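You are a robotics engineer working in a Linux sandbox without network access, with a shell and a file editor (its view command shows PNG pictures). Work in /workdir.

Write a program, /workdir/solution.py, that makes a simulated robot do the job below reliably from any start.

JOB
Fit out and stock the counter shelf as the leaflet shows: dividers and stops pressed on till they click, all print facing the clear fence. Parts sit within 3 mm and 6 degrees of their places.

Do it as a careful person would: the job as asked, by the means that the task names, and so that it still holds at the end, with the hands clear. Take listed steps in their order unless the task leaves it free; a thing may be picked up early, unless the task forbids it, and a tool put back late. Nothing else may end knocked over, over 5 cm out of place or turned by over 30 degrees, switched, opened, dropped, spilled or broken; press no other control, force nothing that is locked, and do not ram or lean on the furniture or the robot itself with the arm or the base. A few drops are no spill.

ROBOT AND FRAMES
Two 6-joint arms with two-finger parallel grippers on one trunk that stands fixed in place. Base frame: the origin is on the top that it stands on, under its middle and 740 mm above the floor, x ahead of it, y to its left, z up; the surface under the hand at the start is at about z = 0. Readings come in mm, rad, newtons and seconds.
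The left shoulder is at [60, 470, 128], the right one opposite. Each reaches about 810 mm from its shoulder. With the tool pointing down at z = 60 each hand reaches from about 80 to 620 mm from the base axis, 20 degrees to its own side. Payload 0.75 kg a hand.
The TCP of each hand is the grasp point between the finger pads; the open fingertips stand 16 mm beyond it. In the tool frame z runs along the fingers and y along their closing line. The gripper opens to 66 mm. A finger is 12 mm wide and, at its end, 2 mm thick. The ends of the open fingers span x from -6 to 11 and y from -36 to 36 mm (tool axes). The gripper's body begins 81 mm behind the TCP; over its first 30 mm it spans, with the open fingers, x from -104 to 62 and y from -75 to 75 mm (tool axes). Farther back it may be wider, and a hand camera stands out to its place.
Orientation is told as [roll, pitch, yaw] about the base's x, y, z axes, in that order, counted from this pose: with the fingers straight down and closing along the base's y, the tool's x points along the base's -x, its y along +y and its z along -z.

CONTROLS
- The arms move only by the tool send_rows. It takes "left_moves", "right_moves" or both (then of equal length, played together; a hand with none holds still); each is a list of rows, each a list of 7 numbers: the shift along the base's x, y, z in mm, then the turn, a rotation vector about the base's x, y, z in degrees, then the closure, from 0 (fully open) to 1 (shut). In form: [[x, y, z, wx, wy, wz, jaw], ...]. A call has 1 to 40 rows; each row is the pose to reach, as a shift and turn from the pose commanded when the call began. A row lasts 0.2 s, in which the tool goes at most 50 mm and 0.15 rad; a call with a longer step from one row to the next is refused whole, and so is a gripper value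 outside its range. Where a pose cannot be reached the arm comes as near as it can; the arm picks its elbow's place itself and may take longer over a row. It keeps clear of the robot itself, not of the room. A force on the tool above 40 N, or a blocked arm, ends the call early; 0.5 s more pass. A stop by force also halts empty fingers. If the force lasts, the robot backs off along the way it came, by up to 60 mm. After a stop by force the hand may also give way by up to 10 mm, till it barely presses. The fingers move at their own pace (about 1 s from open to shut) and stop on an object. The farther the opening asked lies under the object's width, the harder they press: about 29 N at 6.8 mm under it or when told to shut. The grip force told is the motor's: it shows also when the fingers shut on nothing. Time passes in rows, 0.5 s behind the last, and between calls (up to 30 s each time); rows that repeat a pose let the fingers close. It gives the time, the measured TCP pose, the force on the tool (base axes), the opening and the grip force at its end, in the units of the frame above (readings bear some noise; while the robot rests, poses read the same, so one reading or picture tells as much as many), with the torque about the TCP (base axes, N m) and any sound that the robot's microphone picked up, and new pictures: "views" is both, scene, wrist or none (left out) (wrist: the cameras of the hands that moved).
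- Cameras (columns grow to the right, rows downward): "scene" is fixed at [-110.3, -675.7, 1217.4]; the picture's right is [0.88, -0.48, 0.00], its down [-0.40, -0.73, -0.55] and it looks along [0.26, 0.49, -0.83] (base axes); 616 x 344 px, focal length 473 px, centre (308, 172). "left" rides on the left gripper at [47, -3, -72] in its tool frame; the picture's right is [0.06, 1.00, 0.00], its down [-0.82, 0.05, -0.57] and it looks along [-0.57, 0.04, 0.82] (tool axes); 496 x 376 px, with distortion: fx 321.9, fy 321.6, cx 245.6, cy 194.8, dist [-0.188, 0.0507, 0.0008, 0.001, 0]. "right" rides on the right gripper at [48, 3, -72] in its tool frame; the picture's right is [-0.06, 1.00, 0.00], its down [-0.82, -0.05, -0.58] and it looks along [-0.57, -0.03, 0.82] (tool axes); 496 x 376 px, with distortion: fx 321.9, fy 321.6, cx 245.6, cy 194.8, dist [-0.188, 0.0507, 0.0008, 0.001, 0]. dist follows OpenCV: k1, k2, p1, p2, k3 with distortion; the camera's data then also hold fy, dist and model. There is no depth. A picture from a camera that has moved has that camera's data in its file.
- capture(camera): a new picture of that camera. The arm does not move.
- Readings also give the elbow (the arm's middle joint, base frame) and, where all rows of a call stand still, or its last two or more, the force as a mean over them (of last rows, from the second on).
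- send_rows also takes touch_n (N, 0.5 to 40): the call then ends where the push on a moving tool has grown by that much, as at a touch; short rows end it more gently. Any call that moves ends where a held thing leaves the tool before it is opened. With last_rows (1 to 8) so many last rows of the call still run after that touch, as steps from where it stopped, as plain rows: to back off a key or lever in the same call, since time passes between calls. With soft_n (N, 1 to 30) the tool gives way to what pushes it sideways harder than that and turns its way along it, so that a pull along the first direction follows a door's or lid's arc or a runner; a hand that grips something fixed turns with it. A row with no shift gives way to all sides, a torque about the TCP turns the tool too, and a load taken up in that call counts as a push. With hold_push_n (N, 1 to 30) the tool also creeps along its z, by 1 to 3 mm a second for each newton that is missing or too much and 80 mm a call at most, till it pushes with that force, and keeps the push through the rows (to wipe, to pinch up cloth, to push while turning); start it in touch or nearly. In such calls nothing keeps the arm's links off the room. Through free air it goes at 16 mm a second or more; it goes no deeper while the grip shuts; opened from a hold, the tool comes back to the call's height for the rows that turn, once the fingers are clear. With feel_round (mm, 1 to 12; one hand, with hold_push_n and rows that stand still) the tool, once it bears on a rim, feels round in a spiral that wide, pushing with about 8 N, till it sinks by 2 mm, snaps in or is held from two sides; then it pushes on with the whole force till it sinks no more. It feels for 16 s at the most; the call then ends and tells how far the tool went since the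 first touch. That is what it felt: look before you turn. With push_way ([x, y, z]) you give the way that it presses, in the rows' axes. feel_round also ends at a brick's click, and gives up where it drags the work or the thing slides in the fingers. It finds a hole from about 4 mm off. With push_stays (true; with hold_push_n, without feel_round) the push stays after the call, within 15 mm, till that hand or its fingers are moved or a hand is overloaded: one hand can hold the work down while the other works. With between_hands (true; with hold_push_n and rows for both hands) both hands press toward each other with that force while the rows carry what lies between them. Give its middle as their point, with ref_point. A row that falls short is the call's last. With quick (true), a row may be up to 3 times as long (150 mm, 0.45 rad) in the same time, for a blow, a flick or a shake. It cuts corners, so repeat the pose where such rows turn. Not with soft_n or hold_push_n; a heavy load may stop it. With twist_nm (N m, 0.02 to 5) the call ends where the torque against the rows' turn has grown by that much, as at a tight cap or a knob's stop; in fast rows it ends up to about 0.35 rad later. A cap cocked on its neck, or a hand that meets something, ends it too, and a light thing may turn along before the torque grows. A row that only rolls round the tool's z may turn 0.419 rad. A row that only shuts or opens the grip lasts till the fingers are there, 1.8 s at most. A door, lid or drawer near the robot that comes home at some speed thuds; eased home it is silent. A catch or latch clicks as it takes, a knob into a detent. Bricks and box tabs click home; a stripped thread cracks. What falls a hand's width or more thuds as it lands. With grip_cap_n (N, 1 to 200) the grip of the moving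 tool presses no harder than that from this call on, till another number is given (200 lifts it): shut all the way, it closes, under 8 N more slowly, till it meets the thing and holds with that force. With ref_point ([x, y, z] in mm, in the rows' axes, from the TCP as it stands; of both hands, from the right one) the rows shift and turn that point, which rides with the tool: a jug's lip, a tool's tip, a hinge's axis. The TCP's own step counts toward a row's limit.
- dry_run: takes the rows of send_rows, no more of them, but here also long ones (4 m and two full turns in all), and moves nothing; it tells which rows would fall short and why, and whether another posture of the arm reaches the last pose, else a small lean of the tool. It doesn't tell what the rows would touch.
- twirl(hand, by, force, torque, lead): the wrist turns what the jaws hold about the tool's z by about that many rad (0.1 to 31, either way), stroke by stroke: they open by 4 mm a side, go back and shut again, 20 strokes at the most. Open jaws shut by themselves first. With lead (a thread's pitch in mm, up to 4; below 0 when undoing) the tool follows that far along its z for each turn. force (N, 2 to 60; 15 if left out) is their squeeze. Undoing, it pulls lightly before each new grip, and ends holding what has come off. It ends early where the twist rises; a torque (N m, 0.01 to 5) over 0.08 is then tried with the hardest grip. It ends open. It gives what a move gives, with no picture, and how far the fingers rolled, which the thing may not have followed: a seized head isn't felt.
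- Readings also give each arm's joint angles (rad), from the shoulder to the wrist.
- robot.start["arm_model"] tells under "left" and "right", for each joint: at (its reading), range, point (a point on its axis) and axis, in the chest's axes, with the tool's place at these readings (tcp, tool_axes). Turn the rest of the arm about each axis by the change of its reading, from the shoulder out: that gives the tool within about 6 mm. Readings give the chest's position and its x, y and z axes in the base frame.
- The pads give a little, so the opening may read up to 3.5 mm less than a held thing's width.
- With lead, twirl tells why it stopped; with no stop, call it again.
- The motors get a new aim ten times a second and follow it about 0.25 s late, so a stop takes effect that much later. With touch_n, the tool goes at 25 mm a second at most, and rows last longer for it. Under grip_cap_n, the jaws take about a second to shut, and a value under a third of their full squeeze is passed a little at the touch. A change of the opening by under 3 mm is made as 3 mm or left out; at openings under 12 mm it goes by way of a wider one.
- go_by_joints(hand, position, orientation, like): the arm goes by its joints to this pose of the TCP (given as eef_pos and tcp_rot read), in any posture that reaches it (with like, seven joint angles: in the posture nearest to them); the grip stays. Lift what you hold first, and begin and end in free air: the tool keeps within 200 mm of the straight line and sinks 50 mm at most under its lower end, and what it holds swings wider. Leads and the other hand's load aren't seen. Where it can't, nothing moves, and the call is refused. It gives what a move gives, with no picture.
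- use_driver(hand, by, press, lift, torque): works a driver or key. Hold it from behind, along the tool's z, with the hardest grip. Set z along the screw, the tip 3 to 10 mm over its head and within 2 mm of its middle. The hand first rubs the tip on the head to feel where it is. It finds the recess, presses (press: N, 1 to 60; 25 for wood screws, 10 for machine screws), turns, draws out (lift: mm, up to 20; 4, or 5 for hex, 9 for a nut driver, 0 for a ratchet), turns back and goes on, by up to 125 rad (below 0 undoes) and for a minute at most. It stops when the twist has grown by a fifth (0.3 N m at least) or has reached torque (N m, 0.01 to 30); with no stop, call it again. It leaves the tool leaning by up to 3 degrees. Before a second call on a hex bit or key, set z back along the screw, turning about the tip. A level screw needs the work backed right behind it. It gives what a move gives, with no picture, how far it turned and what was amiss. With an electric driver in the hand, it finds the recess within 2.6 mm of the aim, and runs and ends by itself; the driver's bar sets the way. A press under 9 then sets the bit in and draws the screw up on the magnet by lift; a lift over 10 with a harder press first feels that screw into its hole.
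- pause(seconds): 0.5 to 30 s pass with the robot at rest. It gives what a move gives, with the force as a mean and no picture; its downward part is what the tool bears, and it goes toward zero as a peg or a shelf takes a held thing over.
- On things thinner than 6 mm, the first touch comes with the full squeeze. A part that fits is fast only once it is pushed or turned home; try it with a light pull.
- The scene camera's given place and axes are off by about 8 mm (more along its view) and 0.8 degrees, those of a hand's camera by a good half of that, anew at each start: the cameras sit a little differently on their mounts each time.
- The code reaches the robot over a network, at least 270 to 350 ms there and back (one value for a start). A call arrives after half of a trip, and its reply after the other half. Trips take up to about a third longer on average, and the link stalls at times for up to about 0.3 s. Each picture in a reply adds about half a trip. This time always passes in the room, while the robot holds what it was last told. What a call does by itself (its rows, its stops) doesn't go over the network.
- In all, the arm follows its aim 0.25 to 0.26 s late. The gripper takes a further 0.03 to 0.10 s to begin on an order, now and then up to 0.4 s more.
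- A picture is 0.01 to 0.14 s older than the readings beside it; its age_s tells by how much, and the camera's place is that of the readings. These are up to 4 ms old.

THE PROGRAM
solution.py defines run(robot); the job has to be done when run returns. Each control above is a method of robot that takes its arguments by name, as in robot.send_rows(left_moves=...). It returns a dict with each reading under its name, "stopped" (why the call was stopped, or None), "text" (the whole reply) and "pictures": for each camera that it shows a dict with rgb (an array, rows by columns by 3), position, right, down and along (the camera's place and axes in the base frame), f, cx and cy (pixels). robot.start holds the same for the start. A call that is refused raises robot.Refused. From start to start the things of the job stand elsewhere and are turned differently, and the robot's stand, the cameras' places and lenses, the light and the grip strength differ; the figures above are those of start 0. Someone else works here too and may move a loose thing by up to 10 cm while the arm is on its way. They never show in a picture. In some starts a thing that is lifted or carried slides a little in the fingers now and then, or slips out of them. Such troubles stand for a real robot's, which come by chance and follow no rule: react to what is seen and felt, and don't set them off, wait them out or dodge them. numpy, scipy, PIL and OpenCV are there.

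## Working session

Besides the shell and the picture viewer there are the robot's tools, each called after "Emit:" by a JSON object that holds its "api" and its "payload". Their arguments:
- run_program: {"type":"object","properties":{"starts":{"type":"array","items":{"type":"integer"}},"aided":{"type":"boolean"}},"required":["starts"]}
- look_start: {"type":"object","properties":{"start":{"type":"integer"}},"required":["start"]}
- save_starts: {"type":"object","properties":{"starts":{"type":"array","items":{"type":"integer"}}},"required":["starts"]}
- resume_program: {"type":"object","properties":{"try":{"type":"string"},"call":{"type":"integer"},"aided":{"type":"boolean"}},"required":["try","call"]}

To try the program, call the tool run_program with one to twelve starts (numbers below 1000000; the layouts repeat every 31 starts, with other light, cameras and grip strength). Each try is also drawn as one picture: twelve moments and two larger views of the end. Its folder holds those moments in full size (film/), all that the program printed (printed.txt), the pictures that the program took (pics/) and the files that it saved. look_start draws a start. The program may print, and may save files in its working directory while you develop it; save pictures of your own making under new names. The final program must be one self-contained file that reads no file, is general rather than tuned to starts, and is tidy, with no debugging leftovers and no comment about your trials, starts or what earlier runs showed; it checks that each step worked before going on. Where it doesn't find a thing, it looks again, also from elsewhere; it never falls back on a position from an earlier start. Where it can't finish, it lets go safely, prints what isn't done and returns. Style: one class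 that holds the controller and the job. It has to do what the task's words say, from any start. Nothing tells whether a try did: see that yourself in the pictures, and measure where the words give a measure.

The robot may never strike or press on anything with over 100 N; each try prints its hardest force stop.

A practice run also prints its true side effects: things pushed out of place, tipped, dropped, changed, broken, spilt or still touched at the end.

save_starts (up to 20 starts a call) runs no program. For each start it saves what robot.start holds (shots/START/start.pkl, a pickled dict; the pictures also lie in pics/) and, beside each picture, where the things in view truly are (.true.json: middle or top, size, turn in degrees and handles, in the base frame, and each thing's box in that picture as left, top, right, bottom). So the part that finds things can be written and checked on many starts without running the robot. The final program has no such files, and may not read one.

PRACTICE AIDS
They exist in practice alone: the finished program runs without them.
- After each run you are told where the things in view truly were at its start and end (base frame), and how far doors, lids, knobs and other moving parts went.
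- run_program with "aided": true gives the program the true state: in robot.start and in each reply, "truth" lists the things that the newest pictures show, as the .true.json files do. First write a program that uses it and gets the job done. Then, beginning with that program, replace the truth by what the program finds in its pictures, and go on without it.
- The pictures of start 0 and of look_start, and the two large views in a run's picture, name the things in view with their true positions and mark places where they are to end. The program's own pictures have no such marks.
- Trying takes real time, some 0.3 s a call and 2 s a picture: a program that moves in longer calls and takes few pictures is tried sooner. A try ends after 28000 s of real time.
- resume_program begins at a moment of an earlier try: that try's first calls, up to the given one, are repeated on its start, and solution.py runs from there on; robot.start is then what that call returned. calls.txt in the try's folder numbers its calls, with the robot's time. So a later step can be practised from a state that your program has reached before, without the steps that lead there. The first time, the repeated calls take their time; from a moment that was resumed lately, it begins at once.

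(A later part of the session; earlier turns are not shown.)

```bash
cd /workdir; cat src/a_geom.py src/b_shapes.py
```

```text
"""Fits out and stocks the counter shelf as its leaflet shows.

Lengths are in mm, angles in rad unless they are named degrees; a pose is a 4 x 4 matrix.
"""
import itertools
from types import SimpleNamespace as Record

import cv2
import numpy as np
from scipy.optimize import least_squares
from scipy.spatial.transform import Rotation

HANDS = ('left', 'right')
SIDE = {'left': 1.0, 'right': -1.0}


# ---------------------------------------------------------------- poses

def turn(vector):
    return cv2.Rodrigues(np.asarray(vector, float))[0]


def turn_vector(R):
    return Rotation.from_matrix(R[:3, :3]).as_rotvec()


def pose(R=None, p=(0, 0, 0)):
    T = np.eye(4)
    T[:3, 3] = p
    if R is not None:
        T[:3, :3] = R[:3, :3]
    return T


def shift(x=0.0, y=0.0, z=0.0):
    return pose(None, (x, y, z))


def about(axis, degrees):
    return pose(turn(np.eye(3)['xyz'.index(axis)] * np.radians(degrees)))


def on_table(x, y, degrees):
    return shift(x, y) @ about('z', degrees)


def inverse(T):
    return pose(T[:3, :3].T, -T[:3, :3].T @ T[:3, 3])


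def rigid(T):
    return pose(turn(turn_vector(T)), T[:3, 3])


def apply(T, points):
    return np.asarray(points, float) @ T[:3, :3].T + T[:3, 3]


def from_twist(d):
    return pose(turn(d[3:]), d[:3])


def difference(A, B):
    """Shift and turn, in the base's axes, that lead from pose B to pose A."""
    return np.r_[A[:3, 3] - B[:3, 3], turn_vector(A[:3, :3] @ B[:3, :3].T)]


def moved(T, d):
    return pose(turn(d[3:]) @ T[:3, :3], T[:3, 3] + d[:3])


def heading(T):
    return np.degrees(np.arctan2(T[1, 0], T[0, 0]))


def levelled(T):
    return on_table(*T[:2, 3], heading(T))


def norm(v):
    return float(np.linalg.norm(v))


def unit(v):
    return v / norm(v)


def require(condition, trouble):
    if not condition:
        raise RuntimeError(trouble)


# ---------------------------------------------------------------- arms

JOINTS = [0, 1, 3, 4, 5, 6]
DOWN = about('y', 180)
DEAD_BAND = np.array([.004, .0105, .0045, .0015, .001, .0045])
STIFFNESS = np.array([90, 320, 280, 45, 98, 40.0])
TRIM = np.array([.015, .008, .012, .03, .03, .03])
POSE_WEIGHTS = np.array([1, 1, 1, 200, 200, 200.0])
FULL_OPENING = 66.0
TIP = np.array([3.7, 0.0, 15.4])
WIDEST_SWING = 1.333
TIGHT_FOLD = 2.4


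def make_arm(model, chest):
    axes = np.array(model['axis'])[JOINTS]
    tool = Rotation.from_matrix(np.array(model['tool_axes']).T).as_matrix()
    limits = np.array(model['range'])[JOINTS] + [.08, -.08]
    limits[0], limits[2, 0], limits[4, 0] = (-1.1, WIDEST_SWING), .55, .15
    return Record(zero=np.array(model['at'])[JOINTS], limits=limits,
                  points=np.array(model['point'])[JOINTS] + chest,
                  axes=axes / np.linalg.norm(axes, axis=1)[:, None],
                  tool=pose(tool, np.array(model['tcp']) + chest))


def forward(arm, q):
    """The tool's pose, its Jacobian and a point on each joint's axis."""
    R, p, axes, points = np.eye(3), np.zeros(3), [], []
    for axis, point, angle in zip(arm.axes, arm.points, q - arm.zero):
        axes.append(R @ axis)
        points.append(R @ point + p)
        R = R @ turn(axis * angle)
        p = points[-1] - R @ point
    T = pose(R, p) @ arm.tool
    axes, points = np.array(axes), np.array(points)
    return T, np.vstack([np.cross(axes, T[:3, 3] - points).T, axes.T]), points


def jacobian_at(arm, q, point):
    """The Jacobian of a point that is given in the tool's frame."""
    T, J, _ = forward(arm, q)
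    return np.vstack([J[:3] + np.cross(J[3:].T, T[:3, :3] @ point).T, J[3:]])


def solve_joints(arm, T, q):
    """Joint angles near q that bring the tool to T, or None."""
    before = np.inf
    for _ in range(40):
        now, J, _ = forward(arm, q)
        error = np.r_[T[:3, 3] - now[:3, 3], cv2.Rodrigues(T[:3, :3] @ now[:3, :3].T)[0][:, 0]] * POSE_WEIGHTS
        if norm(error) < .05:
            return q
        if abs(before - norm(error)) < .01 * norm(error):
            return None
        before, J = norm(error), J * POSE_WEIGHTS[:, None]
        step = np.linalg.solve(J.T @ J + 25 * np.eye(6), J.T @ error)
        q = np.clip(q + step * min(1, .5 / np.abs(step).max()), *arm.limits.T)
    return None


def natural_joints(arm, T):
    """The elbow-up posture with an untwisted forearm that brings the tool to T, or None."""
    wrist = T[:3, 3] - 200 * T[:3, 2] - arm.points[1]
    if not 170 < norm(wrist) < 606 or norm(wrist[:2]) < 140:
        return None
    bend = np.arccos(norm(wrist) / 606)
    q = np.array([np.arctan2(wrist[1], wrist[0]) * arm.axes[0, 2],
                  np.arccos(wrist[2] / norm(wrist)) - bend - .2, 2 * bend + .2, 0, 0, 0])
    q[4] = np.pi - q[1] - q[2]
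    roll = forward(arm, q)[0][:3, :3].T @ T[:3, :3]
    q[5] = np.arctan2(roll[1, 0] - roll[0, 1], roll[0, 0] + roll[1, 1]) * (arm.axes[5] @ arm.tool[:3, 2])
    q = solve_joints(arm, T, np.clip(q, *arm.limits.T))
    return q if q is not None and abs(q[3]) < 1.45 else None


# ---------------------------------------------------------------- solids
# A solid is a box, held as the matrix that maps the cube from -1 to 1 onto it.

def solid(T, low, high):
    low, high = np.array(low, float), np.array(high, float)
    return T @ shift(*(low + high) / 2) @ np.diag([*(high - low) / 2, 1])


def box_parts(solids):
    """Middles, axes and half sizes."""
    solids = np.reshape(solids, (-1, 4, 4))
    half = np.linalg.norm(solids[:, :3, :3], axis=1)
    return solids[:, :3, 3], solids[:, :3, :3] / half[:, None], half


def clearance(these, those, enough=60.0):
    """The least gap between two sets of solids, by separating axes; negative where they overlap."""
    (p, A, a), (q, B, b) = box_parts(these), box_parts(those)
    way = np.abs(np.einsum('ijk,jkl->ijl', p[:, None] - q, B)) - b
    i, j = np.nonzero(way.max(2) - np.linalg.norm(a, axis=1)[:, None] < enough)
    if len(i) == 0:
        return enough
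    A, a, b = A[i].transpose(0, 2, 1), a[i, :, None], b[j, None, :]
    R, t = A @ B[j], A @ (q[j] - p[i])[..., None]
    S, one, two = np.abs(R), [1, 2, 0], [2, 0, 1]
    own = np.abs(t) - a - (S * b).sum(2, keepdims=True)
    other = np.abs((t * R).sum(1, keepdims=True)) - (S * a).sum(1, keepdims=True) - b
    crossed = (np.abs(t[:, two] * R[:, one] - t[:, one] * R[:, two]) - a[:, one] * S[:, two] - a[:, two] * S[:, one]
               - b[..., one] * S[..., two] - b[..., two] * S[..., one] - .01) / np.sqrt(np.maximum(1 - R * R, 1e-6))
    return min(enough, np.max([gaps.max((1, 2)) for gaps in (own, other, crossed)], 0).min())


def lowest(solids):
    solids = np.reshape(solids, (-1, 4, 4))
    return (solids[:, 2, 3] - np.abs(solids[:, 2, :3]).sum(1)).min()


def hidden(eye, points, solids, grow=0.0):
    """Which points the solids hide from the eye."""
    out = np.zeros(len(points), bool)
    for middle, axes, half in zip(*box_parts(solids)):
        origin = (eye - middle) @ axes
        way = (points - eye) @ axes
        way[np.abs(way) < 1e-9] = 1e-9
        a, b = (-half - grow - origin) / way, (half + grow - origin) / way
        enter, leave = np.minimum(a, b).max(1), np.maximum(a, b).min(1)
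        out |= (enter < leave) & (enter < 1) & (leave > 0)
    return out


def finger_section(z, opening):
    """Span in x, and inner and outer y, of a finger at the tool's z."""
    back = min(TIP[2] - z, 68)
    return -2 - .42 * back, 9.2 + .28 * back, opening / 2 + .05 * back, opening / 2 + 2 + .42 * back


GRIPPER_BODY = np.array([solid(np.eye(4), low, high) for low, high in (
    ((-30, -75, -99), (20, 75, -74)), ((-42, -60, -102), (28, 60, -92)), ((18, -13, -94), (63, 13, -66)),
    ((-118, -28, -138), (14, 28, -96)), ((-43, -43, -228), (43, 43, -135)))])


def finger_solids(opening):
    solids, levels = [], (TIP[2], 11, 5, -2, -12, -24, -38, -74)
    for z1, z0 in zip(levels, levels[1:]):
        x0, x1, _, outer = finger_section(z0, opening)
        inner = finger_section(z1, opening)[2]
        solids += [solid(np.eye(4), (x0, inner, z0), (x1, outer, z1)), solid(np.eye(4), (x0, -outer, z0), (x1, -inner, z1))]
    return np.array(solids)


def gripper_solids(opening):
    return np.concatenate([GRIPPER_BODY, finger_solids(opening)])


# ---------------------------------------------------------------- shapes
# A shape holds its boxes and samples of its edges. Each sample is a row: point, tangent, the
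# normals of its two faces, the way to its brighter side (zero if unknown) and a weight.

UP = np.array([0, 0, 1.0])
NOWHERE = np.zeros(3)


def edge(a, b, normals, spacing, bright=NOWHERE, weight=1.0):
    a, b = np.array(a, float), np.array(b, float)
    count = max(1, round(norm(b - a) / spacing))
    return [np.r_[a + (b - a) * (k + .5) / count, (b - a) / norm(b - a), normals[0], normals[1], bright, weight]
            for k in range(count)]


def rectangle(x, y, a, b, z):
    return [(x - a, y - b, z), (x + a, y - b, z), (x + a, y + b, z), (x - a, y + b, z)]


def loft(rings, spacing, weights=1.0, lit=None):
    """Edges of the convex solid through rings of corners; lit is its 'cap' or 'band' if that is bright."""
    rings = np.array(rings, float)
    count, corners = rings.shape[:2]
    weights = np.broadcast_to(weights, count)

    def normal(*face):
        v = np.cross(face, np.roll(face, -1, 0)).sum(0)
        return v / norm(v) * np.sign(v @ (np.mean(face, 0) - rings.mean((0, 1))))

    faces = [[normal(*rings[0])] * corners]
    faces += [[normal(a[k - 1], a[k], b[k], b[k - 1]) for k in range(corners)] for a, b in zip(rings, rings[1:])]
    faces += [[normal(*rings[-1])] * corners]
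    rows = []
    for r, k in itertools.product(range(count), range(corners)):
        below, above, bright = faces[r][k], faces[r + 1][k], NOWHERE
        if lit == 'cap' and r == count - 1:
            bright = -below * (1, 1, 0)
        if lit == 'band' and max(below[2], above[2]) > .7:
            bright = -below if r == 0 else -above
        rows += edge(rings[r, k - 1], rings[r, k], (below, above), spacing, bright, weights[r])
        if r < count - 1:
            beside = faces[r + 1][(k + 1) % corners]
            if above @ beside < .5 and norm(rings[r + 1, k] - rings[r, k]) > 2.7:
                rows += edge(rings[r, k], rings[r + 1, k], (above, beside), spacing, NOWHERE, weights[r])
    return rows


def block(x, y, a, b, z0, z1, spacing, weights=1.0):
    rows = loft([rectangle(x, y, a, b, z0), rectangle(x, y, a, b, z1)], spacing, weights)
    return rows, [((x - a, y - b, z0), (x + a, y + b, z1))]


def strip(a, b, top):
    """A long, low panel. Its short ends alone tell where it is along its length, so they are sampled closely."""
    rows, boxes = block(0, 0, a, b, 0, top, 4)
    return [row for row in rows if abs(row[5]) < .9] + [row for row in block(0, 0, a, b, 0, top, 1.5)[0] if abs(row[5]) > .9], boxes


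def slot(y, a, b, z0, z1, inner_a, inner_b, spacing):
    rows, boxes = block(0, y, a, b, z0, z1, spacing, (.5, 1))
    rim = np.array(rectangle(0, y, inner_a, inner_b, z1))
    for k in range(4):
        rows += edge(rim[k - 1], rim[k], (UP, UP), spacing, np.cross(rim[k] - rim[k - 1], UP))
    return rows, boxes


def peg(x, y, a, b, spacing):
    rings = [rectangle(x, y, a, b, DECK), rectangle(x, y, a, b, PEG_TOP - 2.4),
             rectangle(x, y, a - .9, b - .9, PEG_TOP)]
    return loft(rings, spacing, (.4, .6, 1), 'cap'), [((x - a, y - b, DECK), (x + a, y + b, PEG_TOP - 2.4))]


def blade(a, z0, z1, radius, spacing, lit=None):
    """An upright plate, 3 mm thick, with rounded upper corners."""
    arc = [(a - radius * (1 - np.cos(t)), z1 - radius * (1 - np.sin(t))) for t in np.linspace(0, np.pi / 2, 5)]
    outline = [(-a, z0), (a, z0)] + arc + [(-x, z) for x, z in arc[::-1]]
    rows = loft([[(x, y, z) for x, z in outline] for y in (-1.5, 1.5)], spacing, 1.0, lit)
    return rows, [((-a, -1.5, z0), (a, 1.5, z1 - radius)), ((-a + .6 * radius, -1.5, z0), (a - .6 * radius, 1.5, z1))]


def shape_from(rows, solids):
    corners = np.vstack([apply(box, [(-1, -1, -1), (1, 1, 1)]) for box in solids] or [rows[:, :3]])
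    return Record(rows=rows, points=rows[:, :3], tangents=rows[:, 3:6], normals=(rows[:, 6:9], rows[:, 9:12]),
                  bright=rows[:, 12:15], weights=rows[:, 15], solids=np.array(solids),
                  low=corners.min(0), high=corners.max(0), middle=(corners.min(0) + corners.max(0)) / 2)


def make_shape(*pieces):
    return shape_from(np.array([row for piece in pieces for row in piece[0]]),
                      [solid(np.eye(4), *box) for piece in pieces for box in piece[1]])


def joined(shape, part, T):
    """The shape with a part added at this pose."""
    vectors = part.rows[:, 3:15].reshape(-1, 4, 3) @ T[:3, :3].T
    rows = np.c_[apply(T, part.points), vectors.reshape(-1, 12), part.weights / 2]
    return shape_from(np.vstack([shape.rows, rows]), [*shape.solids, *T @ part.solids])


def finger_edges(opening):
    rows, back = [], (-UP, -UP)
    for side in (1, -1):
        far, near = np.array([[-1.9, side * (opening / 2 + .55), TIP[2]], [8.26, side * (opening / 2 + 1.5), TIP[2]]])
        outer, inner = np.array([5, side * 10.95, -25]), np.array([-12.55, side * 3.45, -35])
        rows += edge(near + .08 * outer, near + outer, back, 1.5, (1, 0, 0))
        rows += edge(far + .06 * inner, far + inner, back, 1.5, (0, -side, 0))
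        rows += edge(far + (1.5, 0, 0), far + (9.5, 0, 0), back, 1.3, (0, -side, 0))
    return make_shape((rows, []))


# The shelf's frame: x along it, y from the fence back to the header, z up from the table.
DECK, PEG_TOP = 18.0, 26.0
RAILS, RAIL_Y = (-133.5, -24.5, 44.5, 133.5), .3
STUDS, STUD_Y = (-79.0, 10.0, 89.0), 1.0
FENCE_Y, HEADER_Y, PACK_Y = -64.2, 66.7, -32.6
# The holder's frame: x along it, y from its fence to its header, z up from the table.
HOLDER_FLOOR, HOLDER_SLOTS = 8.0, 24.0
PACK_SIZES = {'green': (90, 45, 68), 'blue': (50, 45, 90), 'red': (70, 45, 75)}
PRINTED, CLICKING, PANELS = (*PACK_SIZES, 'header'), ('stop', 'divider'), ('fence', 'header')

SHAPES = {
    'shelf': make_shape(block(0, 0, 148.2, 78.2, 3, DECK, 5, (.3, 1)),
                        slot(FENCE_Y, 140, 6.4, DECK, 28, 136, 2.7, 5),
                        slot(HEADER_Y, 94.8, 6.4, DECK, 38, 90.9, 2.5, 5),
                        *[peg(x, RAIL_Y, 2.75, 45, 4) for x in RAILS],
                        *[peg(x, STUD_Y, 11.8, 4.3, 3) for x in STUDS]),
    'holder': make_shape(block(0, 0, 144.8, 37.3, 0, HOLDER_FLOOR, 5, (.4, 1)),
                         block(0, -HOLDER_SLOTS, 140.5, 7, HOLDER_FLOOR, 24.4, 5),
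                         block(0, HOLDER_SLOTS, 95.5, 7, HOLDER_FLOOR, 24.4, 5)),
    'stop': make_shape(block(0, 0, 16, 8.2, 0, 11, 2), blade(16, 11, 42, 8, 2)),
    'divider': make_shape(block(0, 0, 48.9, 7, 0, 10.8, 3, .7), blade(54, 10.8, 55, 12.2, 3, 'band')),
    'fence': make_shape(strip(135, 1.9, 34)),
    'header': make_shape(block(0, 0, 90, 2, 0, 135, 4)),
    **{kind: make_shape(block(0, 0, a / 2, b / 2, 0, c, 3, (.5, 1))) for kind, (a, b, c) in PACK_SIZES.items()},
}


def solids_of(kind, T):
    return list(T @ SHAPES[kind].solids)


def lying(kind, axis='x', degrees=90):
    """The pose, over the origin, in which a part lies once it has tipped that far; a foot props its blade up."""
    _, foot, top = SHAPES[kind].high
    slant = np.degrees(np.arctan((foot - 1.5) / (top - 11))) * (kind in CLICKING)
    T = about(axis, degrees + slant) @ shift(*-SHAPES[kind].middle)
    return shift(z=-lowest(solids_of(kind, T))) @ T


# The poses that look different in which a thing can rest on the table; it stands in the first.
RESTS = {'shelf': [np.eye(4)], 'holder': [np.eye(4)],
         **{kind: [np.eye(4), lying(kind)] for kind in (*CLICKING, *PANELS)},
         **{kind: [np.eye(4), lying(kind), lying(kind, 'y')] for kind in PACK_SIZES}}
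```

```bash
cd /workdir; cat src/c_vision.py src/c_wsearch.py
```

```text
# ---------------------------------------------------------------- pictures

def make_view(picture):
    axes = np.array([picture['right'], picture['down'], picture['along']]).T
    rgb = np.ascontiguousarray(picture['rgb'])
    return Record(rgb=rgb, pose=pose(Rotation.from_matrix(axes).as_matrix(), picture['position']),
                  focal=np.array([picture['f'], picture.get('fy', picture['f'])]),
                  centre=np.array([picture['cx'], picture['cy']]),
                  lens=np.array(picture.get('dist', np.zeros(5)), float),
                  covered=np.zeros(rgb.shape[:2], bool), others=[], slopes=None, tints=None)


def project(view, points):
    """Pixels of points in the base frame, and their depths."""
    P = (points - view.pose[:3, 3]) @ view.pose[:3, :3]
    depth = np.maximum(P[..., 2], 1.0)
    x, y = P[..., 0] / depth, P[..., 1] / depth
    r = np.minimum(x * x + y * y, 1.8)
    k1, k2, p1, p2, k3 = view.lens
    gain = 1 + r * (k1 + r * (k2 + r * k3))
    bent = np.stack([x * gain + 2 * p1 * x * y + p2 * (r + 2 * x * x),
                     y * gain + p1 * (r + 2 * y * y) + 2 * p2 * x * y], -1)
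    return bent * view.focal + view.centre, P[..., 2]


def in_sight(view, points):
    """Which points fall on a part of the picture that the hand's own fingers leave free."""
    pixels, depth = project(view, points)
    height, width = view.covered.shape
    u, v = np.clip(pixels[..., 0], 0, width - 1).astype(int), np.clip(pixels[..., 1], 0, height - 1).astype(int)
    return (depth > 20) & (u > 2) & (u < width - 4) & (v > 2) & (v < height - 4) & ~view.covered[v, u]


def sample(image, pixels):
    grid = pixels.astype(np.float32).reshape(-1, pixels.shape[-2], 2)
    return cv2.remap(image, grid, None, cv2.INTER_LINEAR).reshape(pixels.shape[:-1] + image.shape[2:])


def finger_cover(view, tool, opening):
    """The pixels that the hand's own fingers fill."""
    wedge = np.zeros(view.covered.shape, np.uint8)
    for side in (1, -1):
        def corners(z, side=side):
            x0, x1, inner, outer = finger_section(z, opening)
            return [(x0, side * (inner + .045 * (TIP[2] - z)), z), (x1 - 1, side * (outer - 1), z),
                    (x1, side * inner, z), (x0, side * outer, z)]
        for z in np.arange(TIP[2], -50, -8):
            pixels, depth = project(view, apply(tool, corners(z) + corners(z - 8)))
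            if (depth > 8).all():
                cv2.fillConvexPoly(wedge, cv2.convexHull(np.round(pixels).astype(np.int32)), 1)
    dark = (cv2.blur(view.rgb, (3, 3)).max(2) < 55).astype(np.uint8)
    dark = cv2.morphologyEx(dark, cv2.MORPH_OPEN, np.ones((15, 15), np.uint8))
    dark[:int(view.centre[1])] = 0
    wedge |= dark & cv2.dilate(wedge, np.ones((61, 61), np.uint8))
    return cv2.dilate(wedge, cv2.getStructuringElement(cv2.MORPH_ELLIPSE, (9, 9))) > 0


def slopes(view):
    """Colour gradients along the columns and rows, relative to the brightness round about."""
    if view.slopes is None:
        image = cv2.GaussianBlur(view.rgb.astype(np.float32), (0, 0), .5)
        level = 32 * (cv2.GaussianBlur(image.mean(2), (0, 0), 8)[..., None] + 25)
        view.slopes = cv2.Scharr(image, -1, 1, 0) / level, cv2.Scharr(image, -1, 0, 1) / level
    return view.slopes


def visible_samples(view, shape, T, blockers):
    eye, points = apply(inverse(T), view.pose[:3, 3]), apply(T, shape.points)
    way = eye - shape.points
    way /= np.linalg.norm(way, axis=1)[:, None]
    facing = np.maximum(*[(way * n).sum(1) for n in shape.normals]) > .01
    index = np.flatnonzero(facing & (np.abs((way * shape.tangents).sum(1)) < .985) & in_sight(view, points))
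    index = index[~hidden(eye, shape.points[index], shape.solids, -.3)]
    return index[~hidden(view.pose[:3, 3], points[index], [*blockers, *view.others], 1.0)]


def find_edges(view, shape, T, index, reach):
    """For each edge sample: its normal in the picture, and the places and strengths of edges along that."""
    points = apply(T, shape.points[index])
    pixels = project(view, points)[0]
    along = project(view, points + .3 * shape.tangents[index] @ T[:3, :3].T)[0] - pixels
    along /= np.linalg.norm(along, axis=1)[:, None] + 1e-9
    across = np.c_[-along[:, 1], along[:, 0]]
    bright = ((project(view, points + .01 * shape.bright[index] @ T[:3, :3].T)[0] - pixels) * across).sum(1)
    offsets = np.arange(-reach - 1, reach + 1.01, .5)
    line = pixels[:, None] + offsets[None, :, None] * across[:, None]
    du, dv = [sum(sample(slope, line + s * along[:, None]) for s in (-1.5, 0, 1.5)) / 3 for slope in slopes(view)]
    rise = du * across[:, 0, None, None] + dv * across[:, 1, None, None]
    skew = du * along[:, 0, None, None] + dv * along[:, 1, None, None]
    size = np.sqrt((rise ** 2).mean(2))
    middle = size[:, 1:-1]
    strength = np.maximum(middle - 1.5 * np.sqrt((skew ** 2).mean(2))[:, 1:-1], 0)
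    strength *= (middle > size[:, :-2]) & (middle >= size[:, 2:])
    strength *= np.where(rise.sum(2)[:, 1:-1] * bright[:, None] < -1e-9, .03, 1)
    strength *= sample(view.covered.astype(np.float32), line)[:, 1:-1] < .5
    best, rows = np.argsort(-strength, axis=1)[:, :4], np.arange(len(index))[:, None]
    before, peak, after = size[rows, best], size[rows, best + 1], size[rows, best + 2]
    fine = np.clip(.5 * (before - after) / np.minimum(before - 2 * peak + after, -1e-9), -.5, .5)
    strength = strength[rows, best]
    strength = strength ** 2 / (strength ** 2 + .012 ** 2) * (strength / (strength[:, :1] + 1e-9)) ** .4
    return across, (pixels * across).sum(1)[:, None] + offsets[best + 1] + .5 * fine, strength


def edge_terms(view, shape, T, edges, frame, width):
    """Normal equations for a move of the shape, in the given frame, onto the edges; and the weight found and sought."""
    index, across, places, strength = edges
    points, axes, weights = apply(T, shape.points[index]), frame[:3, :3], shape.weights[index]
    here = (project(view, points + np.vstack([NOWHERE, .05 * axes.T])[:, None])[0] * across).sum(2)
    slope = (here[1:] - here[0]).T / .05
    J = np.c_[slope, np.cross((points - frame[:3, 3]) @ axes, slope)]
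    gaps = places - here[0][:, None]
    likely = strength * np.exp(-.5 * (gaps / width) ** 2)
    mass = likely.sum(1)
    weighted = J.T * (.3 * weights * mass / (mass + .15) / width ** 2)
    found = weights @ (strength * np.exp(-.5 * (gaps / .8) ** 2)).max(1)
    return weighted @ J, weighted @ ((likely * gaps).sum(1) / (mass + 1e-9)), found, weights.sum()


def edges_of(view, shape, T, reach, blockers):
    index = visible_samples(view, shape, T, blockers)
    return (index, *find_edges(view, shape, T, index, reach)) if len(index) > 3 else None


def widths(reach):
    return np.geomspace(.6 * reach, max(.25 * reach, .5), 4)


def twist_in(frame, T, guess):
    """The move, in the given frame, that leads from the guess to T."""
    change = inverse(frame) @ T @ inverse(guess) @ frame
    return np.r_[change[:3, 3], cv2.Rodrigues(change[:3, :3])[0][:, 0]]


def twisted(frame, twist, T):
    return frame @ from_twist(twist) @ inverse(frame) @ T


def fit_shape(views, shape, guess, frame, spread, reaches=(8, 4, 2), blockers=(), start=None):
    """Lays the shape's edges on those in the views.

    spread tells how far the pose may lie from the guess, as shifts and turns in the given frame.
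    The result holds the pose, the share of the visible edges that were found and their count.
    """
    T, prior = guess if start is None else start, np.diag(1 / np.array(spread, float) ** 2)
    result = Record(pose=T, score=0.0, count=0, information=prior)
    for reach in reaches:
        seen = [(view, edges) for view in views if (edges := edges_of(view, shape, T, reach, blockers))]
        if not seen:
            return result
        for width in widths(reach):
            H, g, found, sought = map(sum, zip(*[edge_terms(view, shape, T, edges, frame, width) for view, edges in seen]))
            T = twisted(frame, np.linalg.solve(H + prior, g - prior @ twist_in(frame, T, guess)), T)
        result = Record(pose=rigid(T), score=found / sought, count=sum(len(edges[0]) for _, edges in seen),
                        information=H + prior)
    return result


def fit_together(own, witness, bodies, frame, spread):
    """Refines the bodies (shape, pose, guess, spread, blockers) and the witness's pose, which has this spread."""
    movers = [*bodies, witness]
    prior = np.diag(1 / np.r_[np.ravel([body.spread for body in bodies]), spread] ** 2)
    blocks = np.eye(len(prior)).reshape(len(movers), 6, -1)
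    for reach in (3, 2):
        seen = [(view, body, block - (view is witness) * blocks[-1], edges)
                for body, block in zip(bodies, blocks) for view in (own, witness)
                if (edges := edges_of(view, body.shape, body.pose, reach, body.blockers))]
        for width in widths(reach):
            H, g = prior.copy(), -prior @ np.ravel([twist_in(frame, mover.pose, mover.guess) for mover in movers])
            for view, body, block, edges in seen:
                terms = edge_terms(view, body.shape, body.pose, edges, frame, width)
                H, g = H + block.T @ terms[0] @ block, g + block.T @ terms[1]
            for mover, twist in zip(movers, np.linalg.solve(H, g).reshape(-1, 6)):
                mover.pose = rigid(twisted(frame, twist, mover.pose))


def best_fit(views, shape, guess, frame, spread, tries, reaches=(8, 4, 2), blockers=()):
    """The best of several fits that begin at poses scattered round the guess."""
    draws = np.random.default_rng(0).normal(size=(tries, 6)) * spread * .7
    draws[0] = 0
    fits = [fit_shape(views, shape, guess, frame, spread, reaches, blockers, twisted(frame, d, guess)) for d in draws]
    most = max(fit.count for fit in fits) + 1
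    return max(fits, key=lambda fit: fit.score * min(1, 1.25 * fit.count / most)
               - norm(twist_in(frame, fit.pose, guess) / spread) ** 2 / (most + 40))


# ---------------------------------------------------------------- colours and plans
# A tint is (red over green, blue over green, lightness), each as a logarithm and relative to the table.

COLOURS = {
    'shelf': ((-.25, .065, -2.2), (.0, .25, .15)),
    'holder': ((.09, -.42, -.9), (.3, -.07, .2)),
    'stop': ((.32, -2.5, -1.4), (1.0, -.2, .3)),
    'green': ((-1.5, -1.3, -1.1), (-.25, -.2, .3)),
    'blue': ((-.9, .28, -1.5), (-.05, 1.2, .3)),
    'red': ((.42, -.06, -1.6), (2.2, .45, .3)),
    'band': ((-.15, -3.0, -1.4), (.15, -.7, .2)),
    'table': ((-.03, -.035, -.5), (.03, .02, .25)),
    'paper': ((-.02, .0, .06), (.08, .09, .9)),
}
WORK_AREA = (-70, -720), (720, 620)


def log_tints(rgb):
    red, green, blue = np.moveaxis(np.log(rgb.astype(np.float32) + 8), -1, 0)
    return np.stack([red - green, blue - green, (red + green + blue) / 3], -1)


def table_tint(views):
    """The commonest tint of the table's top in these views."""
    cells = plan_cells((100, -500), (500, 500), 0, 15).reshape(-1, 3)
    tints = np.vstack([log_tints(sample(cv2.blur(view.rgb, (5, 5)), project(view, cells)[0]))[in_sight(view, cells)]
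                       for view in views])
    tint = np.median(tints, 0)
    for width in (2, 1, 1):
        tint = np.median(tints[(np.abs(tints - tint) < width * np.array([.025, .025, .3])).all(1)], 0)
    return tint


def tints(view):
    if view.tints is None:
        view.tints = log_tints(cv2.GaussianBlur(view.rgb.astype(np.float32), (0, 0), .9)) - view.hand.table
    return view.tints


def coloured(view, colour):
    low, high = COLOURS[colour]
    return ((tints(view) > low) & (tints(view) < high)).all(2).astype(np.float32)


def bright_lines(view):
    """How far each pixel stands out as part of a thin, pale line."""
    light = cv2.GaussianBlur(log_tints(view.rgb)[..., 2], (0, 0), .7)
    ridge = cv2.morphologyEx(light, cv2.MORPH_TOPHAT, cv2.getStructuringElement(cv2.MORPH_ELLIPSE, (9, 9)))
    pale = (np.abs(tints(view)[..., :2] - (0, .03)) < .06).all(2) & (tints(view)[..., 2] > -.1)
    return cv2.dilate(np.clip(ridge / .12, 0, 1) * pale, np.ones((2, 2))).astype(np.float32)


def plan_cells(low, high, z, size):
    x, y = np.meshgrid(np.arange(low[0], high[0], size), np.arange(low[1], high[1], size))
    return np.stack([x, y, np.full_like(x, z)], -1).astype(float)


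def plan_of(views, images, cells):
    """The mean of the images over a level grid of cells, and by how much the views see each cell."""
    total, seen = np.zeros((2, *cells.shape[:2]), np.float32)
    for view, image in zip(views, images):
        distance = np.linalg.norm(cells - view.pose[:3, 3], axis=2)
        weight = in_sight(view, cells) * np.minimum(1, (450 / distance) ** 4)
        total += weight * sample(image, project(view, cells)[0])
        seen += weight
    return total / (seen + 1e-6), seen


def best_places(plan, cells, template, angles, count):
    """The poses, with their scores, at which a template of rectangles (x0, y0, x1, y1, weight) fits best."""
    size = cells[0, 1, 0] - cells[0, 0, 0]
    reach = int(1.42 * np.abs(np.array(template)[:, :4]).max() / size) + 1
    x, y = np.meshgrid(*[np.arange(-reach, reach + 1) * size] * 2)
    scores, apart = [], np.maximum(1.9 * np.array(template[0][2:4]), 14)
    for angle in np.radians(angles):
        u, v = x * np.cos(angle) + y * np.sin(angle), y * np.cos(angle) - x * np.sin(angle)
        kernel = np.zeros_like(u)
        for x0, y0, x1, y1, weight in template:
            inside = (np.clip(np.minimum(u - x0, x1 - u) / size + .5, 0, 1)
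                      * np.clip(np.minimum(v - y0, y1 - v) / size + .5, 0, 1))
            kernel += weight * inside / inside.sum()
        scores.append(cv2.filter2D(plan, -1, kernel, borderType=cv2.BORDER_CONSTANT))
    best, which, places = np.max(scores, 0), np.argmax(scores, 0), []
    for _ in range(count):
        k = np.unravel_index(best.argmax(), best.shape)
        places.append((float(best[k]), on_table(*cells[k][:2], angles[which[k]])))
        best[(np.abs(apply(inverse(places[-1][1]), cells)[..., :2]) < apart).all(2)] = -1
    return places


def outlined(a, b, rim):
    """A template for a rectangle with half sides a and b that stands out from a rim round it."""
    share = a * b / ((a + rim) * (b + rim) - a * b)
    return [(-a, -b, a, b, 1 + share), (-a - rim, -b - rim, a + rim, b + rim, -1 - share)]


def search_plan(colour, height, cell, template, step, least, poses):
    return Record(colour=colour, height=height, cell=cell, template=template, angles=np.arange(0, 180, step),
                  least=least, poses=poses)


EITHER_WAY = [np.eye(4), about('z', 180)]
SEARCHES = {
    'shelf': search_plan('shelf', DECK, 6, outlined(148, 78, 25), 5, .08, EITHER_WAY),
    'holder': search_plan('holder', 12, 4, outlined(145, 37, 15), 3, .25, EITHER_WAY),
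    'divider': search_plan(None, 55, 2, [(-46, -1.5, 46, 1.5, 1.5), (-62, -7, 62, 7, -1.5)], 2, .2, [np.eye(4)]),
    'stop': search_plan('stop', 8, 3, outlined(17, 20, 8), 15, .3,
                        [about('z', degrees) @ lying('stop') for degrees in range(0, 360, 30)]),
    **{kind: search_plan(kind, c, 3, outlined(a / 2, b / 2, 10), 6, .25,
                         [about('z', degrees) for degrees in (0, 90, 45, -45)])
       for kind, (a, b, c) in PACK_SIZES.items()},
}
RESTING = (8, 8, 1.5, .01, .01, .15)


def likely_places(kind, views, count):
    """Poses on the table where the views' colours suggest a thing of this kind."""
    spec = SEARCHES[kind]
    cells = plan_cells(*WORK_AREA, spec.height, spec.cell)
    plan, seen = plan_of(views, [coloured(v, spec.colour) if spec.colour else bright_lines(v) for v in views], cells)
    places = best_places(plan * (seen > .03), cells, spec.template, spec.angles, count)
    return [(score, place) for score, place in places if score > spec.least]


def view_worth(view, shape, T, blockers):
    """How much of the shape the view shows, and from how near."""
    return len(visible_samples(view, shape, T, blockers)) / norm(view.pose[:3, 3] - T[:3, 3])


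def apart(view, others):
    """How far the view lies from the nearest of the others, up to a distance that makes it a new one."""
    return min([norm(view.pose[:3, 3] - other.pose[:3, 3]) for other in others if other] + [200])


def best_views(views, shape, T, blockers, count):
    worth = [view_worth(view, shape, T, blockers) for view in views]
    return [views[k] for k in np.argsort(worth)[::-1][:count] if worth[k] > .3 * max(worth)]


def search(kind, shape, views, count, blockers):
    """Fits of the things of this kind on the table, the best first."""
    fits = []
    for likeness, place in likely_places(kind, views, count):
        poses = [place @ T for T in SEARCHES[kind].poses]
        near = best_views(views, shape, poses[0], blockers, 4)
        fit = max((fit_shape(near, shape, T, place, RESTING, (7, 4, 2), blockers) for T in poses),
                  key=lambda fit: fit.score)
        fit.likeness = likeness
        if all(norm(fit.pose[:3, 3] - other.pose[:3, 3]) > 15 for other in fits):
            fits.append(fit)
    return sorted(fits, key=lambda fit: -fit.score * fit.likeness)


def face_points(view, kind, T, side, blockers):
    """The points that the view shows of a thing's front (side -1) or back (side 1), where print may lie."""
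    a, b, top = SHAPES[kind].high
    low, high = (top - 42, top - 14) if kind == 'header' else (12, top - 12)
    points = apply(T, np.random.default_rng(0).uniform((11 - a, 0, low), (a - 11, 0, high), (60, 3)) + (0, side * b, 0))
    way = view.pose[:3, 3] - points.mean(0)
    facing = side * T[:3, 1] @ way > .2 * norm(way) and norm(way) < 650
    return points[facing & in_sight(view, points) & ~hidden(view.pose[:3, 3], points, blockers + view.others, 2.0)]


def print_evidence(views, kind, T, blockers):
    """Above zero if the print lies on the front at this pose, below if on the back; near zero if unseen."""
    evidence = 0.0
    for side in (-1, 1):
        found = [tint for view in views if len(points := face_points(view, kind, T, side, blockers))
                 for tint in sample(tints(view), project(view, points)[0])]
        if len(found) > 15:
            printed = (np.abs(np.array(found)[:, :2] - (0, .02)).max(1) > .12).mean()
            evidence += -side * (printed - .5) * min(len(found), 120) / 60
    return evidence


def upright_evidence(views, kind, T, blockers):
    """Above zero if a pack is the right way up at this pose: both its faces bear their boldest mark low down."""
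    a, b, top = SHAPES[kind].high
    evidence = [0.0]
    for view in views:
        eye = view.pose[:3, 3]
        side = np.sign((eye - T[:3, 3]) @ T[:3, 1])
        points = apply(T, list(itertools.product([3 - a, *np.linspace(-9, 9, 13), a - 3], [side * b],
                                                 np.add.outer([.3 * top, .7 * top], np.linspace(-5, 5, 8)).ravel())))
        if (in_sight(view, points) & ~hidden(eye, points, blockers + view.others)).all():
            light = sample(tints(view), project(view, points)[0])[:, 2].reshape(-1, 2, 8).mean(2)
            low, high = np.abs(light[1:-1].mean(0) - light[[0, -1]].mean(0))
            evidence.append(low - high)
    return max(evidence, key=abs)


def find_leaflets(views):
    """Solids for the leaflets, which lean back from the edge where the table's colour ends."""
    cells = plan_cells((330, -700), (720, 900), 0, 5)
    paper, table = [plan_of(views, [coloured(v, colour) for v in views], cells)[0] for colour in ('paper', 'table')]
    template = [(-210, 5, 210, 70, 1.3), (-210, -35, 210, -5, -.7), (-240, 0, -212, 30, -.1), (212, 0, 240, 30, -.1)]
    places = best_places(paper * (1 - table) - .5 * table, cells, template, np.arange(-120, -59, 2), 2)
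    return [solid(place @ about('x', -28), (-218, -3, 0), (218, 90, 303)) for score, place in places if score > .45]


def bare_table(views, cells):
    """How surely each cell shows the bare table."""
    return plan_of(views, [coloured(view, 'table') for view in views], cells)[0]
```

```bash
cd /workdir; cat src/c_xhunt.py src/d_paths.py
```

```text
# ---------------------------------------------------------------- the hunt for a thing that may lie in any way

DIRECTIONS = np.arange(8) * np.pi / 8
STRAY = 110.0
ASKEW = np.array([5, 5, 5, .08, .08, .08])
CHANCE = np.random.default_rng(0)


def line_strength(view, way):
    """How sharp an edge runs this way through each pixel, and which pixels lie on an edge's crest."""
    along = np.array([np.cos(way), np.sin(way)])
    x, y = np.meshgrid(*[np.arange(-7, 8)] * 2)
    kernel = np.exp(-.5 * ((x * along[0] + y * along[1]) / 3.5) ** 2 - .5 * ((y * along[0] - x * along[1]) / .6) ** 2)
    du, dv = slopes(view)
    rise = np.float32(dv * along[0] - du * along[1])
    size = np.sqrt((cv2.filter2D(rise - cv2.GaussianBlur(rise, (0, 0), 3), -1, kernel / kernel.sum()) ** 2).mean(2))
    plain = (cv2.filter2D(rise, -1, kernel) ** 2).mean(2)
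    beside = [np.roll(plain, (round(side * along[0]), round(-side * along[1])), (0, 1)) for side in (1.2, -1.2)]
    return size, (plain >= np.maximum(*beside)) & (plain > (.8 * size * kernel.sum()) ** 2)


def wooden(view):
    return cv2.morphologyEx(coloured(view, 'holder'), cv2.MORPH_CLOSE, np.ones((5, 5)))


def strange_edges(view, known):
    """For each direction, each pixel's distance from an edge that runs that way and is none of a known thing."""
    explained = np.uint8(view.covered | (cv2.erode(wooden(view), np.ones((5, 5))) > 0))
    for shape, T, blockers in known:
        index = visible_samples(view, shape, T, blockers)
        ends = [project(view, apply(T, shape.points[index] + s * shape.tangents[index]))[0] for s in (-3, 3)]
        cv2.polylines(explained, list(np.int32(np.round(np.stack(ends, 1)))), False, 1, 4)
    sizes, ridges = map(np.array, zip(*[line_strength(view, way) for way in DIRECTIONS]))
    least = np.maximum(.8 * sizes.max(0), max(.004, 3.8 * np.median(sizes[:, explained == 0])))
    return np.array([cv2.distanceTransform(np.uint8(~edges), cv2.DIST_L2, 3)
                     for edges in ridges & (sizes > least) & (explained == 0)])


def edge_gains(distances, width):
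    """How much nearer to an edge each pixel lies than its surroundings do."""
    near = np.exp(-.5 * (distances / width) ** 2)
    gains = np.array([each - cv2.GaussianBlur(each, (0, 0), 10 + 2 * width) for each in near])
    gains[:, [0, -1]] = gains[:, :, [0, -1]] = 0
    return gains


def edge_scores(views, gains, rows, R, p):
    """For many poses at once: what the edge samples gain in the views."""
    scores = np.zeros(len(p))
    for part in np.array_split(np.arange(len(p)), 1 + len(p) // 500):
        points, tangents = [rows[:, k:k + 3] @ R[part].transpose(0, 2, 1) for k in (0, 3)]
        points += p[part, None]
        for view, gain in zip(views, gains):
            eyes = np.einsum('ij,ijk->ik', view.pose[:3, 3] - p[part], R[part])
            facing = np.maximum(*[eyes @ rows[:, k:k + 3].T - (rows[:, :3] * rows[:, k:k + 3]).sum(1) for k in (6, 9)])
            pixels = project(view, points)[0]
            along = project(view, points + tangents)[0] - pixels
            way = np.int32(np.arctan2(along[..., 1], along[..., 0]) / DIRECTIONS[1] + 16.5) % len(DIRECTIONS)
            u, v = np.int32(np.clip(pixels + .5, 0, np.array(gain.shape[:0:-1]) - 1)).transpose(2, 0, 1)
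            scores[part] += (gain[way, v, u] * (facing > 0)).sum(1)
    return scores


def cells_round(spot, size):
    """Places on the table round the spot, and the odds that a thing has strayed to each."""
    cells = plan_cells(spot - 2.5 * STRAY, spot + 2.5 * STRAY + 1, 0, size).reshape(-1, 3)
    odds = np.exp(-.5 * (np.linalg.norm(cells - spot, axis=1) / STRAY) ** 2)
    return cells, odds / odds.sum()


def shows_wood(views, kind, T):
    """Whether the holder's colour fills most of the place that a part at this pose would cover."""
    points = apply(T, CHANCE.uniform(SHAPES[kind].low, SHAPES[kind].high, (80, 3)))
    shown = [sample(wooden(view), project(view, points)[0])[in_sight(view, points)] for view in views]
    return np.concatenate(shown + [[0]]).mean() > .65


def scattered_poses(kind, spot, solids, raised, count):
    """Turns and middles of a thing round the spot: at rest on the table, or raised and aslant near the solids."""
    (cells, odds), shape = cells_round(spot, 8), SHAPES[kind]
    middles, axes, halves = box_parts(solids)
    way = np.einsum('ijk,jkl->ijl', (cells[:, None] - middles) * (1, 1, 0), axes)
    beside = (np.abs(way) < halves + .4 * norm(shape.high - shape.low)).all(2)
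    heights = np.minimum((beside * (middles[:, 2] + halves[:, 2])).max(1), 75) * raised
    odds = odds * (1e-6 + (heights > 0))
    index, rests = CHANCE.choice(len(cells), count, p=odds / odds.sum()), CHANCE.choice(RESTS[kind], count)
    slants = CHANCE.normal(size=(count, 3)) * (.3, .3, 0) * raised * CHANCE.random((count, 1))
    R = (Rotation.from_rotvec(slants) * Rotation.from_rotvec(CHANCE.uniform(0, 2 * np.pi, (count, 1)) * UP)).as_matrix()
    z = rests[:, 2, :3] @ shape.middle + rests[:, 2, 3] + heights[index] * CHANCE.random(count)
    return R @ rests[:, :3, :3], cells[index] + z[:, None] * UP


def climb(kind, views, distances, R, p, raised):
    """Lets the best of the poses climb by random moves to ones that lie better on the edges; the best come first."""
    shape = SHAPES[kind]
    rows = shape.rows[np.linspace(0, len(shape.rows) - 1, 60).astype(int)]
    rows[:, :3] -= shape.middle
    freedom = np.array([1, 1, raised, raised, raised, 1]) * np.repeat([1.3, 3.2 / (shape.high - shape.low).max()], 3)
    for width, keep, tries in ((6, 1000, 1), (6, 700, 12), (5, 400, 16), (4, 200, 24), (3, 120, 30), (2, 100, 40)):
        gains = [edge_gains(each, width) for each in distances]
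        for _ in range(1 + 2 * (tries > 1)):
            moves = CHANCE.normal(size=(len(p) * tries, 6)) * CHANCE.random((len(p) * tries, 1)) * width * freedom
            moves[::tries] = 0
            R = Rotation.from_rotvec(moves[:, 3:]).as_matrix() @ np.repeat(R, tries, 0)
            p = np.repeat(p, tries, 0) + moves[:, :3]
            scores = edge_scores(views, gains, rows, R, p).reshape(-1, tries)
            best = np.argsort(-scores.max(1))[:keep]
            R, p = R[best * tries + scores.argmax(1)[best]], p[best * tries + scores.argmax(1)[best]]
    return [pose(turned, middle) @ shift(*-shape.middle) for turned, middle in zip(R, p)]


def hunt(kind, shape, views, spot, known, solids):
    """Fits of a thing that stands or lies anyhow round the spot, by the edges that nothing else explains."""
    def borne(T, slack):
        return abs(min(lowest(T @ shape.solids), clearance(T @ shape.solids, solids))) < slack

    distances, fits = [strange_edges(view, known) for view in views], []
    for raised in (False, True)[:1 + (kind in PLACES)]:
        tried = []
        for T in climb(kind, views, distances, *scattered_poses(kind, spot, solids, raised, 100000), raised):
            if len(tried) < 10 and borne(T, 10) and all(norm(difference(T, other) * POSE_WEIGHTS) > 12 for other in tried):
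                tried.append(T)
                frame = shift(*apply(T, SHAPES[kind].middle))
                fit = fit_shape(views, shape, T, frame, ASKEW if raised else RESTING, (5, 3, 2), solids)
                fit.worth = fit.score * fit.count ** .3 * (1 - .05 * raised)
                if borne(fit.pose, 4.5) and (kind == 'holder' or not shows_wood(views, kind, fit.pose)):
                    fits.append(fit)
    return sorted(fits, key=lambda fit: -fit.worth)


# ---------------------------------------------------------------- paths

TRUNK = [solid(np.eye(4), (-250, -36, 0), (24, 36, 800)),
         *[solid(about('z', degrees), (-r, -.42 * r, 0), (r, .42 * r, top))
           for r, top in ((51, 48), (38, 115)) for degrees in (0, 45, 90, 135)]]
UNSEEN_TABLE = [solid(np.eye(4), (-100, -900, 0), (900, 900, 150)), solid(np.eye(4), (480, -900, 0), (900, 900, 265))]
SIGHT = 20.0
FLOOR = 88.0


def tool_pose(position, yaw, pitch=0.0):
    return shift(*position) @ about('z', yaw) @ about('y', pitch) @ DOWN


def looking_pose(hand, target, distance, azimuth, elevation):
    """The tool's pose that shows the target in the free part of the hand's picture."""
    T = tool_pose(target, azimuth, elevation + SIGHT - 90)
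    return T @ shift(*(-hand.camera[:3, 3] - distance * about('y', -SIGHT)[:3, 2]))


def spaced(arm, waypoints, pace):
    """Joint angles along the waypoints, about pace mm apart."""
    dense = [waypoints[0]]
    for a, b in zip(waypoints, waypoints[1:]):
        dense += list(np.linspace(a, b, 2 + int(np.abs(b - a).max() / .1))[1:])
    poses = [forward(arm, q)[0] for q in dense]
    steps = [difference(b, a) for a, b in zip(poses, poses[1:])]
    lengths = np.cumsum([0] + [max(norm(d[:3]), 330 * norm(d[3:]), 1e-6) for d in steps])
    marks = np.linspace(0, lengths[-1], 2 + int(lengths[-1] / pace))[1:]
    return np.array([np.interp(marks, lengths, joint) for joint in np.array(dense).T]).T


def rows_to(arm, start, aims, jaw):
    """The rows that lead from one set of joint angles to each of the others."""
    steps = [difference(forward(arm, aim)[0], forward(arm, start)[0]) for aim in aims]
    return [[*map(float, np.r_[step[:3], np.degrees(step[3:])]), jaw] for step in steps]


def nearest_joints(arm, T, q, slack):
    """Joint angles near q that bring the tool to T or, at the end of its reach, within the slack of it; else None."""
    exact = solve_joints(arm, T, q)
    if exact is not None:
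        return exact
    near = least_squares(lambda x: difference(T, forward(arm, x)[0]) * POSE_WEIGHTS, np.clip(q, *arm.limits.T),
                         bounds=arm.limits.T, max_nfev=20)
    return near.x if norm(near.fun) < slack else None


def straight_line(arm, q, goal):
    """Joint angles that lead the tool straight to the goal, or None."""
    start = forward(arm, q)[0]
    way, line = difference(goal, start), []
    for part in np.linspace(0, 1, 2 + int(max(norm(way[:3]), 200 * norm(way[3:])) / 15))[1:]:
        q = nearest_joints(arm, moved(start, way * part), q, 5)
        if q is None:
            return None
        line.append(q)
    return line


def hand_solids(hand):
    """The gripper and what it holds, in the tool's frame."""
    held = solids_of(hand.held.kind, hand.held.pose) if hand.held else []
    return np.array([*gripper_solids(hand.opening), *held])


def link_solid(a, b, radius):
    way = (b - a) / norm(b - a)
    side = np.cross(way, (0, 0, 1) if abs(way[2]) < .9 else (1, 0, 0))
    side /= norm(side)
    return solid(pose(np.c_[way, side, np.cross(way, side)], a), (-radius,) * 3, (norm(b - a) + radius, radius, radius))


def arm_solids(arm, q, opening):
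    T, _, points = forward(arm, q)
    corners = [points[1] * (1, 1, 0), *points[1:5]]
    return [*T @ gripper_solids(opening), *[link_solid(a, b, 42) for a, b in zip(corners, corners[1:])]]


def arm_room(arm, carried, q, solids):
    """The tool's pose, and how far the forearm and what it carries are from the solids and from the table."""
    T, _, joints = forward(arm, q)
    moving = np.array([*T @ carried, link_solid(joints[2], joints[4], 36)])
    return Record(pose=T, gap=clearance(moving, solids), height=lowest(moving))


def raised(arm, q, height, pull):
    """The posture with the wrist that much higher and nearer its shoulder, or None."""
    T, _, joints = forward(arm, q)
    out = (joints[4] - joints[1]) * (1, 1, 0)
    return solve_joints(arm, shift(*(UP * height - pull * out / norm(out))) @ T, q)


def grow_route(arm, outs, ins, free):
    """Lengthens the ways out of the start and out of the goal by random steps till two of them join; or None."""
    trees, fold = (outs, ins), max(TIGHT_FOLD, outs[0][0][2], ins[0][0][2])
    for count in range(1600):
        near, far = trees[count % 2], trees[1 - count % 2]
        way = near[int(len(near) * CHANCE.random() ** .5)]
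        q = np.clip(way[-1] + CHANCE.normal(size=6) * CHANCE.choice([.05, .12, .3]), *arm.limits.T)
        if q[2] <= fold and abs(q[3]) < 1.5 and free(way[-1], q):
            near.append([*way, q])
            if free(q, far[-1][-1]):
                route = [*outs[-1], *ins[-1][::-1]]
                for k in range(len(route) - 2, 0, -1):
                    if free(route[k - 1], route[k + 1]):
                        del route[k]
                return route[1:]
    return None


def find_route(arm, carried, start, goal, solids, floor, margin=30.0):
    """Waypoints in joint angles from start to goal that keep the margin and the floor, as far as the two ends allow."""
    solids = np.array(solids)
    ends = [arm_room(arm, carried, q, solids) for q in (start, goal)]

    def free(a, b):
        for q in spaced(arm, [a, b], 20):
            room, gap, height = arm_room(arm, carried, q, solids), margin, floor
            for end in ends:
                way = difference(room.pose, end.pose)
                gap = min(gap, min(end.gap, .75 * end.gap) - 1.5 + .1 * norm(way[:3]))
                height = min(height, end.height - 3 + 2 * max(0, norm(way[:2]) + 100 * norm(way[3:]) - 15))
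            if room.gap < gap or room.height < height:
                return False
        return True

    def exits(q):
        lifted = [raised(arm, q, height, pull) for height, pull in
                  ((50, 0), (100, 0), (60, 40), (150, 0), (130, 70), (200, 130), (120, 170), (0, 110), (260, 220))]
        backed = solve_joints(arm, forward(arm, q)[0] @ shift(z=-90), q)
        return [q] + [end for end in (*lifted[:2], backed, *lifted[2:]) if end is not None and free(q, end)]

    if free(start, goal):
        return [goal]
    outs, ins = exits(start), exits(goal)
    pairs = sorted(itertools.product(enumerate(outs), enumerate(ins)), key=lambda pair: pair[0][0] + pair[1][0])
    for (_, a), (_, b) in pairs:
        if free(a, b):
            return [a, b, goal]
    for (_, a), (_, b) in pairs[::3]:
        folded = [np.r_[q[0], -.45, 1.6, 0, 1.9, q[5]] for q in (a, b)]
        if free(a, folded[0]) and free(*folded) and free(folded[1], b):
            return [a, *folded, b, goal]
    return grow_route(arm, [[start, q] for q in outs], [[goal, q] for q in ins], free)


# ---------------------------------------------------------------- calibration

def corrected_arm(hand, errors):
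    """The arm up to the true fingers, given the errors of its six joints and of its camera's mount."""
    mount = hand.camera @ from_twist(errors[6:]) @ inverse(hand.camera)
    return Record(**{**vars(hand.model), 'zero': hand.model.zero - errors[:6],
                     'tool': hand.model.tool @ mount})


ERROR_SPREAD = np.array([.03, .015, .015, .05, .05, .05, 4, 4, 6, .006, .006, .006])
SIGHTING_SPREAD = np.array([.6, .6, .6, .002, .002, .002])


def make_sighting(view, fit):
    """The shelf as the camera sees it, and the weights for a misfit, taken in the shelf's frame."""
    camera = inverse(fit.pose) @ view.pose
    R = camera[:3, :3]
    carry = np.block([[R, np.cross(camera[:3, 3], R.T).T], [np.zeros((3, 3)), R]]) * SIGHTING_SPREAD
    covariance = np.linalg.inv(fit.information) + carry @ carry.T
    return Record(hand=view.hand, q=view.q, shelf=inverse(camera), weights=np.linalg.inv(np.linalg.cholesky(covariance)))


def fit_errors(hands, sightings, shelf):
    """The errors of each arm and the shelf's pose that explain the sightings, and each one's misfit."""
    def misfits(x):
        arms = {hand.name: corrected_arm(hand, errors * ERROR_SPREAD) for hand, errors in zip(hands, x[3:].reshape(-1, 12))}
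        T = on_table(*x[:3])
        return np.array([s.weights @ twist_in(T, forward(arms[s.hand.name], s.q)[0] @ s.hand.camera @ s.shelf, T)
                         for s in sightings])

    def residuals(x):
        rows = misfits(x)
        squares = (rows ** 2).sum(1, keepdims=True) / 30 + 1e-9
        return np.r_[(rows * np.sqrt(np.log1p(squares) / squares)).ravel(), x[3:]]

    x = np.concatenate([[*shelf[:2, 3], heading(shelf)], *[hand.errors / ERROR_SPREAD for hand in hands]])
    x = least_squares(lambda x: np.r_[misfits(x).ravel(), x[3:]], x, loss='soft_l1', f_scale=3, max_nfev=15).x
    x = least_squares(residuals, x, max_nfev=15).x
    return x[3:].reshape(-1, 12) * ERROR_SPREAD, on_table(*x[:3]), np.linalg.norm(misfits(x), axis=1)
```

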